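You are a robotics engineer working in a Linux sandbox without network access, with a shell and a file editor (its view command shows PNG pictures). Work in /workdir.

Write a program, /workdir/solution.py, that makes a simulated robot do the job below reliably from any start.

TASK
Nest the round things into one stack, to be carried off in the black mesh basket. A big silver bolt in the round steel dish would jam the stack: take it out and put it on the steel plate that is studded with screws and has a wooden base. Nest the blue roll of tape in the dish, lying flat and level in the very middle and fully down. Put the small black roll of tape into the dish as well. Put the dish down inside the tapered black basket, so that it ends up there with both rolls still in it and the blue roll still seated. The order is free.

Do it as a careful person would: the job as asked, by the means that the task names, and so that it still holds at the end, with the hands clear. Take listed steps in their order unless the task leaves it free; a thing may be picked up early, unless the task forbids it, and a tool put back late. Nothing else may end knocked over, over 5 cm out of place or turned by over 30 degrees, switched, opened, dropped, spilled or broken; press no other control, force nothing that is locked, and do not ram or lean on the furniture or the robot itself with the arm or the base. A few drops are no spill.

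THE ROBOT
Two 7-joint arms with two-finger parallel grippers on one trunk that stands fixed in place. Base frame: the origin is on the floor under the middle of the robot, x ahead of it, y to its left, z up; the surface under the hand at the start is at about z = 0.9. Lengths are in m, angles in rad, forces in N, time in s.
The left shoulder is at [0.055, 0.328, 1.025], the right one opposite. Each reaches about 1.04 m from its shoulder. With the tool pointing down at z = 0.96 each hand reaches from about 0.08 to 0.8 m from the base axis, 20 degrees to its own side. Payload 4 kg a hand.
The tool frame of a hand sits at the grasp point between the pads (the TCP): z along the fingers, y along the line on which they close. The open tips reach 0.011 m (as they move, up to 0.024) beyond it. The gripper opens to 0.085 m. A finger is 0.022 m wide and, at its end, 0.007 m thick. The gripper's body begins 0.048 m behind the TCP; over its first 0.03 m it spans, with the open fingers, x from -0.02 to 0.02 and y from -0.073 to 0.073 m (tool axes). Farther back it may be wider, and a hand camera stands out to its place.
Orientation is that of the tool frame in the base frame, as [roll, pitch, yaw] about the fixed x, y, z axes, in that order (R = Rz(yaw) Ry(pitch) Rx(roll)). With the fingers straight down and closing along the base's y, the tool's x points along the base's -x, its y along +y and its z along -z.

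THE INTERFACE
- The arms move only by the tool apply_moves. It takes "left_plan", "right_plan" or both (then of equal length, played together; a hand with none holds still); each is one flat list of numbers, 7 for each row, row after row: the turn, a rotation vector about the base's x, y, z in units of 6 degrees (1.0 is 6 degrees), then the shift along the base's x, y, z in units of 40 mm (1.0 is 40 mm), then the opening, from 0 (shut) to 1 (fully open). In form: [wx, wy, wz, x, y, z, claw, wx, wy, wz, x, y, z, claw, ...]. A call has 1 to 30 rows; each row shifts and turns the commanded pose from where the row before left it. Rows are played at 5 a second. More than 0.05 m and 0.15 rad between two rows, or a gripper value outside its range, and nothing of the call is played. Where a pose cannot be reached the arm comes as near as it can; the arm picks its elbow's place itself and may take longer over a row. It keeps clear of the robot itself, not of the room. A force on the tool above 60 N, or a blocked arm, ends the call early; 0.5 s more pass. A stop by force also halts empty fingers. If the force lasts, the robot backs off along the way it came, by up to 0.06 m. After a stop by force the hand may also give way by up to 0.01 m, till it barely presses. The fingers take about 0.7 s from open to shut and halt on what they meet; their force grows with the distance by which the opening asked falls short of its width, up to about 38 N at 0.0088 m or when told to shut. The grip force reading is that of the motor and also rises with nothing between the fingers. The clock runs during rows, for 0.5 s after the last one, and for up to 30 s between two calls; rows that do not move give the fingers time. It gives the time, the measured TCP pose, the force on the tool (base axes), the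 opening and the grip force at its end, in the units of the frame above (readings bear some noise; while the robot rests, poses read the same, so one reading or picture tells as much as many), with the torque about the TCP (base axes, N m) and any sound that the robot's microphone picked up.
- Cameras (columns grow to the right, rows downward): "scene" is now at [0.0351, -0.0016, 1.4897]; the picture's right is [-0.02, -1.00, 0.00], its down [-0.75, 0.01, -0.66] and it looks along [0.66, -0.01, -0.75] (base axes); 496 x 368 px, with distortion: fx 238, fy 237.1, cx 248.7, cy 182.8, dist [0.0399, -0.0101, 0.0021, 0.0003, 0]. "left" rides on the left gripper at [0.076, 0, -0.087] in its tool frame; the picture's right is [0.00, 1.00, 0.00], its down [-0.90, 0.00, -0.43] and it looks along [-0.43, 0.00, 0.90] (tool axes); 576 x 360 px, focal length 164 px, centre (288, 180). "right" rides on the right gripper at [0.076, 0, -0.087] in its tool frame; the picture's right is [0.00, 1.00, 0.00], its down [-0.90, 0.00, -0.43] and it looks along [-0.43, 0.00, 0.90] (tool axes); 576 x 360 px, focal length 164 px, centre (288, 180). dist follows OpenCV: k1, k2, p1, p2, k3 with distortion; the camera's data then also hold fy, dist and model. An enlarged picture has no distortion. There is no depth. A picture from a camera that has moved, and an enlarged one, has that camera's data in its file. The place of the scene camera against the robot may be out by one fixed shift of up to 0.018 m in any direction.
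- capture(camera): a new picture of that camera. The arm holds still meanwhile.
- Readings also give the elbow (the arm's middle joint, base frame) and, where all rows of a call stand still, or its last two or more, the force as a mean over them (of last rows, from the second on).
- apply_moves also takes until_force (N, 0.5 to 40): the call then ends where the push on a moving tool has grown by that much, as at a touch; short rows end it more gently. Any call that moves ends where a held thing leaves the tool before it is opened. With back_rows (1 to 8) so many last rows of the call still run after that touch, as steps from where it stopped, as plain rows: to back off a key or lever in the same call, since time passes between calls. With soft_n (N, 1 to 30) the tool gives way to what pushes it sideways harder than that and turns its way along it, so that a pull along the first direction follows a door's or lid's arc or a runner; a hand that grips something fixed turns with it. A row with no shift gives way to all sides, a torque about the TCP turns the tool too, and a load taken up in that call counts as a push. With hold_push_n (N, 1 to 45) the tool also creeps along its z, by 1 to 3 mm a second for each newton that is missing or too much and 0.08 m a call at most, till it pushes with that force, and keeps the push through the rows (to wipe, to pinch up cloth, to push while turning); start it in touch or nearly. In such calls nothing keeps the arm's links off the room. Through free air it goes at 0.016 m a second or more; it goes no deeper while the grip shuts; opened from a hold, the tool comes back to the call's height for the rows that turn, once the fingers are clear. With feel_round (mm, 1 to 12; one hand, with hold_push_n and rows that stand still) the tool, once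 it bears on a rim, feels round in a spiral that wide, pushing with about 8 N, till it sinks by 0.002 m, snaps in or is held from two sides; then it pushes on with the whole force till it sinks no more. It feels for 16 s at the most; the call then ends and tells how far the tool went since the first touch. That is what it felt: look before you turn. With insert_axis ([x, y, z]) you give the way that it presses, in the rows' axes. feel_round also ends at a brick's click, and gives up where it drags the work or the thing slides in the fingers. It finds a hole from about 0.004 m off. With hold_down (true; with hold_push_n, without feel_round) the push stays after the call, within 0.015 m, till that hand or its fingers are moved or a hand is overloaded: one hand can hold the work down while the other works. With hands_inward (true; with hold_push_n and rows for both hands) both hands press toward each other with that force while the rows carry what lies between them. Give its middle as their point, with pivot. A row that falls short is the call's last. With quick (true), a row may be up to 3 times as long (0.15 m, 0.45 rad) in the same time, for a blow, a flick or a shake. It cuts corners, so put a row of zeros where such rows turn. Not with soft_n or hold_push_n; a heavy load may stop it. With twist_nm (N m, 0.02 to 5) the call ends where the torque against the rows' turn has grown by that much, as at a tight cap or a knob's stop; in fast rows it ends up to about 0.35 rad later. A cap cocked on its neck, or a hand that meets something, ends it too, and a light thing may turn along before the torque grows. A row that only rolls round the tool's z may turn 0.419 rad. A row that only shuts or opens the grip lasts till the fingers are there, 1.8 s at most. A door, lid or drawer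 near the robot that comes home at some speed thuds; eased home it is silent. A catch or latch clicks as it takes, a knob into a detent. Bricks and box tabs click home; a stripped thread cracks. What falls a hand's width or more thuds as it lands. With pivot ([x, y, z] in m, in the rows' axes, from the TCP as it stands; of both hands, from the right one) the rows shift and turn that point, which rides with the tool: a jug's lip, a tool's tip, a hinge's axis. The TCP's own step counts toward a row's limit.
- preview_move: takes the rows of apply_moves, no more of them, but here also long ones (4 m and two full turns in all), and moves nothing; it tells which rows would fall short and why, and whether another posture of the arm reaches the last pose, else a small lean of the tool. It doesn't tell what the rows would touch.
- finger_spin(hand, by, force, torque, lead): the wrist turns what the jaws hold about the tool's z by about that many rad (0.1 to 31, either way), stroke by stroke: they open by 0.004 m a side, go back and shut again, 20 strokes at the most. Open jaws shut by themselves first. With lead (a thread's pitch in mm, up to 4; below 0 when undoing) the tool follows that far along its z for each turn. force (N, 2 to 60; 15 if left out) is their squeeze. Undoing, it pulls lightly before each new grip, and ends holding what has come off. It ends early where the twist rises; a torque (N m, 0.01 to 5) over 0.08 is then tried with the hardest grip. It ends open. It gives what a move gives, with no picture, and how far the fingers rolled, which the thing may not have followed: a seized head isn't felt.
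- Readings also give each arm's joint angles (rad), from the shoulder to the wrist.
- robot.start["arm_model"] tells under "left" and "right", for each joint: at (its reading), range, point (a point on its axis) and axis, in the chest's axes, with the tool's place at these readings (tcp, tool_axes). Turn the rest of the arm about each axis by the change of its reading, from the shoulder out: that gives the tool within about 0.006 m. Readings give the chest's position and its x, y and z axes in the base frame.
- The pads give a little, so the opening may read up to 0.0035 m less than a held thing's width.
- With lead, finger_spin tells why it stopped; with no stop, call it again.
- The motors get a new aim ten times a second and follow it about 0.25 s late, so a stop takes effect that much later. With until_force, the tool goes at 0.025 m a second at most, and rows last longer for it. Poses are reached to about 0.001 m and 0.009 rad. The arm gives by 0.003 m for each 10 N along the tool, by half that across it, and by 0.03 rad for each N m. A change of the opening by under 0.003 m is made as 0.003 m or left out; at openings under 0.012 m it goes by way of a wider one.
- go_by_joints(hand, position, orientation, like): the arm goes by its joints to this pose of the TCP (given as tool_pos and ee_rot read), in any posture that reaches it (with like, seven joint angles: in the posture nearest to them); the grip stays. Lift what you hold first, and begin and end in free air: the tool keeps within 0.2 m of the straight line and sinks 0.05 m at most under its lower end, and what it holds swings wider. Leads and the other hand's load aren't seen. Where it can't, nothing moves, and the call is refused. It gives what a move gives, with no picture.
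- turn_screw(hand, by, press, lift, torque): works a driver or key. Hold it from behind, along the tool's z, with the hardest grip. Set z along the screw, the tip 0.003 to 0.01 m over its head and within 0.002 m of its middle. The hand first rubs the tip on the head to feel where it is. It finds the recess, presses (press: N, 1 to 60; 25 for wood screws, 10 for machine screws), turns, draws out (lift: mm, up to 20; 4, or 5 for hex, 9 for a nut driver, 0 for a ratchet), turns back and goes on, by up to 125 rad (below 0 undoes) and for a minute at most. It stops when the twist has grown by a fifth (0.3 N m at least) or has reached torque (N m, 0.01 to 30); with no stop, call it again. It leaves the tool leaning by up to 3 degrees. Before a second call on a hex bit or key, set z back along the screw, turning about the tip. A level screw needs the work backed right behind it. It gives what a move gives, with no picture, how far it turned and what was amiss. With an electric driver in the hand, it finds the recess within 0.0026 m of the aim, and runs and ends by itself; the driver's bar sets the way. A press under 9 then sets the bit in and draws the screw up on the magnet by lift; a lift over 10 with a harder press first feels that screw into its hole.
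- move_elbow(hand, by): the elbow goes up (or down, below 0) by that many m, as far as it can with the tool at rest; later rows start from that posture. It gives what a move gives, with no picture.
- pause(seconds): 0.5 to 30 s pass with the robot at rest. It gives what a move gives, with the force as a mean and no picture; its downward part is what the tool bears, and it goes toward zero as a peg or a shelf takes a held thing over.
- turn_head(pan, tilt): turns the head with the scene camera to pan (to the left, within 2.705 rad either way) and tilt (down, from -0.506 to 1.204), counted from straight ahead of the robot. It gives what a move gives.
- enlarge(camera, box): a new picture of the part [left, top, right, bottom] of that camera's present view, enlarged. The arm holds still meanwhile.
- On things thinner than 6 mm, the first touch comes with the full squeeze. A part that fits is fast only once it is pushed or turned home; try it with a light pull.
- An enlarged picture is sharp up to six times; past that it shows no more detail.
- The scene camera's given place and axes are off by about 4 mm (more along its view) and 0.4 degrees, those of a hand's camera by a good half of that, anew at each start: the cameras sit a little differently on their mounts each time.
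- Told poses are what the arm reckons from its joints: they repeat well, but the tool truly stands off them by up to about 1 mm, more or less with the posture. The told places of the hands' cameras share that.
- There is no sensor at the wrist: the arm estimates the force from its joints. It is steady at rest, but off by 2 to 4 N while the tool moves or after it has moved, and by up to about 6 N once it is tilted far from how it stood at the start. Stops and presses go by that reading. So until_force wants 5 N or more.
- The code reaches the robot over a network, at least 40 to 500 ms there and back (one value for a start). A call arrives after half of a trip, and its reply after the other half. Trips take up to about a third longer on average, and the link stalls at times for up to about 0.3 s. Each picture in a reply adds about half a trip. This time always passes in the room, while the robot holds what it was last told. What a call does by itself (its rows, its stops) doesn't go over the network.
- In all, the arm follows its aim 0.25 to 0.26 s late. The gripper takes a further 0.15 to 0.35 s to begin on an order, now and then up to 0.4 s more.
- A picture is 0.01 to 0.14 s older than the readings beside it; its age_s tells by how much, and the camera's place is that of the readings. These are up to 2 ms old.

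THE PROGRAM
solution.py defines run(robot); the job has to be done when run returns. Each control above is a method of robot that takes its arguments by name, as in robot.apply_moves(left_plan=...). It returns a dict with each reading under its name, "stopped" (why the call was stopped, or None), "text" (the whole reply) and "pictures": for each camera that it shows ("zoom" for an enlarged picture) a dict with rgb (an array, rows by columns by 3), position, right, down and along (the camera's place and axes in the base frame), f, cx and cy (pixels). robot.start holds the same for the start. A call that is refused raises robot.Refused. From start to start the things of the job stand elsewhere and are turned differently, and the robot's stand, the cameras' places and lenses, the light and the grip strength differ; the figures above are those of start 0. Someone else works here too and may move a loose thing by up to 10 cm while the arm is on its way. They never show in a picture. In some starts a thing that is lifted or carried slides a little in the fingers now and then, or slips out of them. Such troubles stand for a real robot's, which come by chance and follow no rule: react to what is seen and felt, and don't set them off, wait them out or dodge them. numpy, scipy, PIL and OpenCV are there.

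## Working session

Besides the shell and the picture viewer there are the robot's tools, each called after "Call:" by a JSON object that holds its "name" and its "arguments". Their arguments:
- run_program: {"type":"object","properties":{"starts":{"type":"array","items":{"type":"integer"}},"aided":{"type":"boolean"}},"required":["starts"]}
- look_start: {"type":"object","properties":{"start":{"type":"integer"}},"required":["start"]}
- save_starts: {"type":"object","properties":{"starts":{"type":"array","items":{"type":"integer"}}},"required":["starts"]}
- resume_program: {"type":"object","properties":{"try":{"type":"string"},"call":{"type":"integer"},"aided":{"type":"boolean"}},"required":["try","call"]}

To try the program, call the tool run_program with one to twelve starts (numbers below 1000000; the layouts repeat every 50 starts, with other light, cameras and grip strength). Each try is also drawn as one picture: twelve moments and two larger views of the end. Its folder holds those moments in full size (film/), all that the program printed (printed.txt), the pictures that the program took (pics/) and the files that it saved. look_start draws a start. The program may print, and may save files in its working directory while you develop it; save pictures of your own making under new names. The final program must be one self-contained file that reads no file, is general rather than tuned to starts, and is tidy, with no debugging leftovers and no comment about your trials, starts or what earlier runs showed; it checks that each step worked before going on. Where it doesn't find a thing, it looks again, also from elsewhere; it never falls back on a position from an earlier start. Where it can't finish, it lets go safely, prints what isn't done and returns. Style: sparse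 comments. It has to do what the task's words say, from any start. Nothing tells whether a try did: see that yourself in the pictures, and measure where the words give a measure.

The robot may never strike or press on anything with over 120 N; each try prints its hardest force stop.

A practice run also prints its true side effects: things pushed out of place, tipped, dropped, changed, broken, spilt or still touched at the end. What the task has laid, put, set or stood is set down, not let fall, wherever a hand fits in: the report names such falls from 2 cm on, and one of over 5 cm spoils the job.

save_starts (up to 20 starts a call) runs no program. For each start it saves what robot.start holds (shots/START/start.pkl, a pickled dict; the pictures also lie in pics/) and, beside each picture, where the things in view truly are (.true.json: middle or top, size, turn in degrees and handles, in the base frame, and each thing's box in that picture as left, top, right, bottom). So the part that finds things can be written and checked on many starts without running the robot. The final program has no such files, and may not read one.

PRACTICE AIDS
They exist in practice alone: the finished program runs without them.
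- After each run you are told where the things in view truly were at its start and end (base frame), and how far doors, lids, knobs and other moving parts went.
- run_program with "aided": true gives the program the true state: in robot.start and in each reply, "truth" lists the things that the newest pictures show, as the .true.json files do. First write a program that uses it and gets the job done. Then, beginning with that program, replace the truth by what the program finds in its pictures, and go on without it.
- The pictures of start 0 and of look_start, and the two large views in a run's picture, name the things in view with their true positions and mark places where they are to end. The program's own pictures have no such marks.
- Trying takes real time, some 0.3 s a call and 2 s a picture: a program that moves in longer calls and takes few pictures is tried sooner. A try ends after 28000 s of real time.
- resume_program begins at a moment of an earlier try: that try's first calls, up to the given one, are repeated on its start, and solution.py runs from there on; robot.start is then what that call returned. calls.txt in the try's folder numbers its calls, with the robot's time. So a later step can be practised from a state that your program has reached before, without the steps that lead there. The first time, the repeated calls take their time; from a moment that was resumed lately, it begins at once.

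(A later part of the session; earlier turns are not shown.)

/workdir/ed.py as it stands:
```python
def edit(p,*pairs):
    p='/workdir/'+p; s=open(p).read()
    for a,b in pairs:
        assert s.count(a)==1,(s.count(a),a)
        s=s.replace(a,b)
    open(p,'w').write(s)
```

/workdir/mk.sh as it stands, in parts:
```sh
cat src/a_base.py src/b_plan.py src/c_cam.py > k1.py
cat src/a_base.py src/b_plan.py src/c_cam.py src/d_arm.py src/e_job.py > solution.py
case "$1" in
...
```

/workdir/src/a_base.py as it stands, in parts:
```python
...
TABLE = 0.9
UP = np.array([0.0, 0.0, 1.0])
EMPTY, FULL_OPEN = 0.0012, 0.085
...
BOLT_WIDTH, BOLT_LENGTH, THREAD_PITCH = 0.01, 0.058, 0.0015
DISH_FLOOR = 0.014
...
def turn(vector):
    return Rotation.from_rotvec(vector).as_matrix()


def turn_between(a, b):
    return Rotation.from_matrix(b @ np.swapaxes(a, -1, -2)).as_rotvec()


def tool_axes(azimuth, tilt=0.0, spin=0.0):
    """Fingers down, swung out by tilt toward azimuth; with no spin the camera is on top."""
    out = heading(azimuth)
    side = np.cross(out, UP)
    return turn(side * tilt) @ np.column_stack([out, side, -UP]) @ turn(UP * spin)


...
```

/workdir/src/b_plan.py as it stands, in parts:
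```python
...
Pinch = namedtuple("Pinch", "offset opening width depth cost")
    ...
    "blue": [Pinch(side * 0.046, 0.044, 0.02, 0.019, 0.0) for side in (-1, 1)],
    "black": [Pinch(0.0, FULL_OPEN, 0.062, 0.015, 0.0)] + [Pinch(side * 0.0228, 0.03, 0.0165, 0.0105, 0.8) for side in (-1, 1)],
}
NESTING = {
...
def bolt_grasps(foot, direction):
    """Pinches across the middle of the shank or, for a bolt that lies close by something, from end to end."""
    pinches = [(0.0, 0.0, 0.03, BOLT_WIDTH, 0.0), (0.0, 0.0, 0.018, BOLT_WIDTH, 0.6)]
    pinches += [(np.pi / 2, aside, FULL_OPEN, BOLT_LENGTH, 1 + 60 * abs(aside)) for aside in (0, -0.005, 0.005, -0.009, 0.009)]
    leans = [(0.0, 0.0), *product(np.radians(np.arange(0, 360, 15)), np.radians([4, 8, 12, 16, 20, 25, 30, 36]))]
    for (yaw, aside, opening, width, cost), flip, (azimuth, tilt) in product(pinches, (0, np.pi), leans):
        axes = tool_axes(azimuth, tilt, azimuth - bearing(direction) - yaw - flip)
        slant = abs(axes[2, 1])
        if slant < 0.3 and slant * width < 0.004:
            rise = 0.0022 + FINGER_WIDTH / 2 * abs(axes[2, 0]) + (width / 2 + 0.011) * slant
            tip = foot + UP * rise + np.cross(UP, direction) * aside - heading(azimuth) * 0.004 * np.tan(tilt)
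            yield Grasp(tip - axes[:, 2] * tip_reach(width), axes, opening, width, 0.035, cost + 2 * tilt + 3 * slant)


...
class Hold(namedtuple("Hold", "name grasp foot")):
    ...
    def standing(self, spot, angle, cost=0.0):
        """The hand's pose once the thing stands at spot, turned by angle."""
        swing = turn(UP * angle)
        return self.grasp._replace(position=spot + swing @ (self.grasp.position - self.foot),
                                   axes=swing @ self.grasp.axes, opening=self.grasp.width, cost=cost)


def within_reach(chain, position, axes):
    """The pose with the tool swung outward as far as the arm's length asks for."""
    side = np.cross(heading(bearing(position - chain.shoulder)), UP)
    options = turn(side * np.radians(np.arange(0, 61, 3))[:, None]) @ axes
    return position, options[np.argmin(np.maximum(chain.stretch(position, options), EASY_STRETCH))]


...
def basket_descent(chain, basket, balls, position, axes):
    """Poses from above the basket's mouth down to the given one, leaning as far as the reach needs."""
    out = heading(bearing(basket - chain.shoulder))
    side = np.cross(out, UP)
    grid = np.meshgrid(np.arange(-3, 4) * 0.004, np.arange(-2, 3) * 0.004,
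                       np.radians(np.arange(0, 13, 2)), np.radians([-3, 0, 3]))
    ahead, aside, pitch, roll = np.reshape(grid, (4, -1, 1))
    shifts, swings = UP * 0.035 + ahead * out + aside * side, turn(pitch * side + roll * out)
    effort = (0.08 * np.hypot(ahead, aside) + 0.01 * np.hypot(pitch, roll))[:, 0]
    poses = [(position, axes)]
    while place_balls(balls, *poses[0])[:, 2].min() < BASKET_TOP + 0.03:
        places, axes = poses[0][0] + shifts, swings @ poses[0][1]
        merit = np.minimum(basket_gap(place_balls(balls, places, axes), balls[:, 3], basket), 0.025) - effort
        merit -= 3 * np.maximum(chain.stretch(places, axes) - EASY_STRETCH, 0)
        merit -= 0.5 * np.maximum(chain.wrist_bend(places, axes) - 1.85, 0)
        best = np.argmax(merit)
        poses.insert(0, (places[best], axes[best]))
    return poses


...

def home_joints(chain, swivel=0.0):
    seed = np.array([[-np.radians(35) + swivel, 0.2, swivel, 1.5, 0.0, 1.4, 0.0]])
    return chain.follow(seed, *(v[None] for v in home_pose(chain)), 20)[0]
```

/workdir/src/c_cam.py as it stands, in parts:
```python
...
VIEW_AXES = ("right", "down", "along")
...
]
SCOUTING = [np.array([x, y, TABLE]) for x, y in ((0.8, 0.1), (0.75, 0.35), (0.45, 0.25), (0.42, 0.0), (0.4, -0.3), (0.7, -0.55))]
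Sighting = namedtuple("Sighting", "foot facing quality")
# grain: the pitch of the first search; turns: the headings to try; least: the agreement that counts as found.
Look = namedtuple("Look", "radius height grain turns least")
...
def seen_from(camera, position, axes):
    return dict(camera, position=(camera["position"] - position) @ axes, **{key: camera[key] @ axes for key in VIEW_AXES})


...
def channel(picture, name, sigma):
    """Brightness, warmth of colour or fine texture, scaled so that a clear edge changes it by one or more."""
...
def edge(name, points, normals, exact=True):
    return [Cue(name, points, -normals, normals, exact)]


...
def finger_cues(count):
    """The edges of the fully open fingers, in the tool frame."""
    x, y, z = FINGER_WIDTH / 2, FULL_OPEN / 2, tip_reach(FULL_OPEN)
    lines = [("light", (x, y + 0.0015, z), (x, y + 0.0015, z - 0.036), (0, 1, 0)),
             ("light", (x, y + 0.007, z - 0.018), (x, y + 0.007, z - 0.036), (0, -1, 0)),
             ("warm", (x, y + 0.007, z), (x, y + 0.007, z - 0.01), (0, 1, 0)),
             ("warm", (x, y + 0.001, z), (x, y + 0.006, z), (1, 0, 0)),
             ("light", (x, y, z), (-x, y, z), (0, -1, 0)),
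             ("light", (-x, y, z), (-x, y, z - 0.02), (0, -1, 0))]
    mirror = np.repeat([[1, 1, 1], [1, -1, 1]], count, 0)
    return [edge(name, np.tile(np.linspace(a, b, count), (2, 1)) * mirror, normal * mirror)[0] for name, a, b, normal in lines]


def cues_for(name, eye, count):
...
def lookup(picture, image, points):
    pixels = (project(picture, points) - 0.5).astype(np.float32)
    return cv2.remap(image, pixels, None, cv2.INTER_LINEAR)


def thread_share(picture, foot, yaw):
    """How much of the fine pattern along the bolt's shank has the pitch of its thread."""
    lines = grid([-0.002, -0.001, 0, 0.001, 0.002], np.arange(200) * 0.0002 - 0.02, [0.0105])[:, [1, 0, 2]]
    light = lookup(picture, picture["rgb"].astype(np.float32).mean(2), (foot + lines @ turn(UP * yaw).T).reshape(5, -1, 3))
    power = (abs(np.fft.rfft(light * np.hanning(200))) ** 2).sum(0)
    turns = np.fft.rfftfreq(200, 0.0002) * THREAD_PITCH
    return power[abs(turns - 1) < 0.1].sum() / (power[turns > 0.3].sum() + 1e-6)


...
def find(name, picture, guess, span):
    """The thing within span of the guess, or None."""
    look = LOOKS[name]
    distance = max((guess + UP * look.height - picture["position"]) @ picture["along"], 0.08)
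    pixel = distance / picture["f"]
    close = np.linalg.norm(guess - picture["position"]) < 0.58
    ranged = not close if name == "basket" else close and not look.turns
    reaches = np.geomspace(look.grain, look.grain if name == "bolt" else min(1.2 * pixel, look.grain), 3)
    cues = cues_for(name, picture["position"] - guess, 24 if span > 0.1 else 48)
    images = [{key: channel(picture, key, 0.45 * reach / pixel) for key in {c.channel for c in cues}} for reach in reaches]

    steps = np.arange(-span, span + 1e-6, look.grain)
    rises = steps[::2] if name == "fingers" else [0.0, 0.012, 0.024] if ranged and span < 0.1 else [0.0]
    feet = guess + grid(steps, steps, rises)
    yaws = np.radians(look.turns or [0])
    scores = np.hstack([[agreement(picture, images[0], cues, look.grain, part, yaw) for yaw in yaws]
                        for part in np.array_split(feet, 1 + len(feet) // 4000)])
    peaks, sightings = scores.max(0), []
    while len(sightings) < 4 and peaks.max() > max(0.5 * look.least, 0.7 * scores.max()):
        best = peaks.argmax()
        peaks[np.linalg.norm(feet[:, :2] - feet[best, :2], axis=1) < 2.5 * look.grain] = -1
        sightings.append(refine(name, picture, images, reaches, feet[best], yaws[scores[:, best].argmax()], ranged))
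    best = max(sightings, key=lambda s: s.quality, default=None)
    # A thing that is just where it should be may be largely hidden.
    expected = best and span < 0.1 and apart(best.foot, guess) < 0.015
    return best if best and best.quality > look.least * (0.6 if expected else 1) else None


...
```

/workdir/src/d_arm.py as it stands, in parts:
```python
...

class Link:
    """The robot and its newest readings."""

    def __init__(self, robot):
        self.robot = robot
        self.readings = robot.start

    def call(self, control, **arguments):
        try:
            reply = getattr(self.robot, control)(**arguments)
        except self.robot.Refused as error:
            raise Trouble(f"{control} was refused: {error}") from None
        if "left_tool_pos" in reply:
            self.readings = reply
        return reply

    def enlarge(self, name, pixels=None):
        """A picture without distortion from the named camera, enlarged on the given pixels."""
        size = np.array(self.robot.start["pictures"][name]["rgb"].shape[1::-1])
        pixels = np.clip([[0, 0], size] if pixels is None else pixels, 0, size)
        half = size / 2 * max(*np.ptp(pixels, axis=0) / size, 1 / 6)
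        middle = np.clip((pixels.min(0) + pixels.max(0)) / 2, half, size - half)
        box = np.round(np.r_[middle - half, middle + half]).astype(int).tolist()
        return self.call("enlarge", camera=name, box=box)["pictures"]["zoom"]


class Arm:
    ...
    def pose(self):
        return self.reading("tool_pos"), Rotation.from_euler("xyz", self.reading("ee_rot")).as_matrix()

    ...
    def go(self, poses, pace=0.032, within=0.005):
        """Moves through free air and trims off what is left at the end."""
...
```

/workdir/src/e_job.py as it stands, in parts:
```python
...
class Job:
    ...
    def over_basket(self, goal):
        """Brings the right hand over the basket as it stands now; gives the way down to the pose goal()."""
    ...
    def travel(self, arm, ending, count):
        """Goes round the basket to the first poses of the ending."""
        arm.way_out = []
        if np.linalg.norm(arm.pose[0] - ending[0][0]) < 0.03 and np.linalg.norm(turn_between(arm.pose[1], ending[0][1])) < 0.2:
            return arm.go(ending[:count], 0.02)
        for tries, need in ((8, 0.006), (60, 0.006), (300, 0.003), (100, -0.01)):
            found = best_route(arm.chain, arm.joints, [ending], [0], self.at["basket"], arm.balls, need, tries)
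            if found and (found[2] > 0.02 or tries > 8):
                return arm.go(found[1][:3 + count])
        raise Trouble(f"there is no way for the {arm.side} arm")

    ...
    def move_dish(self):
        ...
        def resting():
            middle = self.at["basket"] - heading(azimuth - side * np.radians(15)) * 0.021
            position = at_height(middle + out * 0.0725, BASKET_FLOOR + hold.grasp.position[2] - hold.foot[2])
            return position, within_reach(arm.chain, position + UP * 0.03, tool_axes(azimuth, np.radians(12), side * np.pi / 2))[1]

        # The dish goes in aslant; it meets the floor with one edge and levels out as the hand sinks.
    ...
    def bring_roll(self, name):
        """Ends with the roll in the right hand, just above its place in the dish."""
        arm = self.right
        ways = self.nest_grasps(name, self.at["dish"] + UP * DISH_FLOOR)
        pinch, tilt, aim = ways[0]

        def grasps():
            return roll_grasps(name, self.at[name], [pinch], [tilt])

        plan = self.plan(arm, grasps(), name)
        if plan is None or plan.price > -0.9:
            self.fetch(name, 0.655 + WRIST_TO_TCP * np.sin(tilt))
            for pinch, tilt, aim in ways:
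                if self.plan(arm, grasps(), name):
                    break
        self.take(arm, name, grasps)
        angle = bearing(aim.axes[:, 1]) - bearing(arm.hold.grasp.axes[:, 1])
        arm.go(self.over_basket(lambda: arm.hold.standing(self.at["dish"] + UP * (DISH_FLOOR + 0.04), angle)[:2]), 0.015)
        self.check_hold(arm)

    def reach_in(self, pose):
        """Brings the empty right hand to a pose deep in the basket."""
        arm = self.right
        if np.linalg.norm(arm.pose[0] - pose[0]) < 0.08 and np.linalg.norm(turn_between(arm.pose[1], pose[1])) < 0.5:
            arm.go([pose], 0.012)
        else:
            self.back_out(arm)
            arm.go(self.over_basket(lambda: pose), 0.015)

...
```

```bash
cd /workdir && cp -r src src_bak1 && python3 - <<'E'
from ed import edit
edit('src/b_plan.py',
('''    "black": [Pinch(0.0, FULL_OPEN, 0.062, 0.015, 0.0)] + [Pinch(side * 0.0228, 0.03, 0.0165, 0.0105, 0.8) for side in (-1, 1)],
''','''    "black": [Pinch(0.0, FULL_OPEN, 0.062, 0.015, 0.0),
              *(Pinch(side * 0.0228, 0.03, 0.0165, 0.0105, 0.8) for side in (-1, 1))],
'''),
('''    pinches += [(np.pi / 2, aside, FULL_OPEN, BOLT_LENGTH, 1 + 60 * abs(aside)) for aside in (0, -0.005, 0.005, -0.009, 0.009)]
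''','''    pinches += [(np.pi / 2, aside, FULL_OPEN, BOLT_LENGTH, 1 + 60 * abs(aside))
                for aside in (0, -0.005, 0.005, -0.009, 0.009)]
'''),
('''    grid = np.meshgrid(np.arange(-3, 4) * 0.004, np.arange(-2, 3) * 0.004,
                       np.radians(np.arange(0, 13, 2)), np.radians([-3, 0, 3]))
    ahead, aside, pitch, roll = np.reshape(grid, (4, -1, 1))
''','''    changes = np.meshgrid(np.arange(-3, 4) * 0.004, np.arange(-2, 3) * 0.004,
                          np.radians(np.arange(0, 13, 2)), np.radians([-3, 0, 3]))
    ahead, aside, pitch, roll = np.reshape(changes, (4, -1, 1))
'''),
('''def home_joints(chain, swivel=0.0):
    seed = np.array([[-np.radians(35) + swivel, 0.2, swivel, 1.5, 0.0, 1.4, 0.0]])
''','''def home_joints(chain):
    seed = np.array([[-np.radians(35), 0.2, 0.0, 1.5, 0.0, 1.4, 0.0]])
'''))
edit('src/c_cam.py',
('''SCOUTING = [np.array([x, y, TABLE]) for x, y in ((0.8, 0.1), (0.75, 0.35), (0.45, 0.25), (0.42, 0.0), (0.4, -0.3), (0.7, -0.55))]
''','''SCOUTING = [np.array([x, y, TABLE])
            for x, y in ((0.8, 0.1), (0.75, 0.35), (0.45, 0.25), (0.42, 0.0), (0.4, -0.3), (0.7, -0.55))]
'''),
('''    return dict(camera, position=(camera["position"] - position) @ axes, **{key: camera[key] @ axes for key in VIEW_AXES})
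''','''    turned = {key: camera[key] @ axes for key in VIEW_AXES}
    return dict(camera, position=(camera["position"] - position) @ axes, **turned)
'''),
('''    return [edge(name, np.tile(np.linspace(a, b, count), (2, 1)) * mirror, normal * mirror)[0] for name, a, b, normal in lines]
''','''    return [edge(name, np.tile(np.linspace(a, b, count), (2, 1)) * mirror, normal * mirror)[0]
            for name, a, b, normal in lines]
'''),
('''    light = lookup(picture, picture["rgb"].astype(np.float32).mean(2), (foot + lines @ turn(UP * yaw).T).reshape(5, -1, 3))
''','''    points = (foot + lines @ turn(UP * yaw).T).reshape(5, -1, 3)
    light = lookup(picture, picture["rgb"].astype(np.float32).mean(2), points)
'''),
('''    images = [{key: channel(picture, key, 0.45 * reach / pixel) for key in {c.channel for c in cues}} for reach in reaches]
''','''    keys = {cue.channel for cue in cues}
    images = [{key: channel(picture, key, 0.45 * reach / pixel) for key in keys} for reach in reaches]
'''))
edit('src/d_arm.py',
('''class Link:''','''def near_pose(a, b, distance, angle):
    return np.linalg.norm(a[0] - b[0]) < distance and np.linalg.norm(turn_between(a[1], b[1])) < angle


class Link:'''))
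edit('src/e_job.py',
('''        if np.linalg.norm(arm.pose[0] - ending[0][0]) < 0.03 and np.linalg.norm(turn_between(arm.pose[1], ending[0][1])) < 0.2:
''','''        if near_pose(arm.pose, ending[0], 0.03, 0.2):
'''),
('''        if np.linalg.norm(arm.pose[0] - pose[0]) < 0.08 and np.linalg.norm(turn_between(arm.pose[1], pose[1])) < 0.5:
''','''        if near_pose(arm.pose, pose, 0.08, 0.5):
'''),
('''            return position, within_reach(arm.chain, position + UP * 0.03, tool_axes(azimuth, np.radians(12), side * np.pi / 2))[1]
''','''            leaning = tool_axes(azimuth, np.radians(12), side * np.pi / 2)
            return position, within_reach(arm.chain, position + UP * 0.03, leaning)[1]
'''),
('''        arm.go(self.over_basket(lambda: arm.hold.standing(self.at["dish"] + UP * (DISH_FLOOR + 0.04), angle)[:2]), 0.015)
''','''        descent = self.over_basket(lambda: arm.hold.standing(self.at["dish"] + UP * (DISH_FLOOR + 0.04), angle)[:2])
        arm.go(descent, 0.015)
'''))
E
python3 - <<'E'
import re
s=open('/workdir/src/d_arm.py').read()
f='''def near_pose(a, b, distance, angle):
    return np.linalg.norm(a[0] - b[0]) < distance and np.linalg.norm(turn_between(a[1], b[1])) < angle


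'''
open('/workdir/src/d_arm.py','w').write(s.replace(f,''))
a=open('/workdir/src/a_base.py').read()
open('/workdir/src/a_base.py','w').write(a.replace('def tool_axes(',f+'def tool_axes('))
E
cd /workdir; sh mk.sh dev; awk 'length>120{print FILENAME": "FNR": "length}' src/*.py; grep -n "home_joints(.*,.*)" src/*.py | grep -v "arm.chain))" | head
```

```text
(no output)
```

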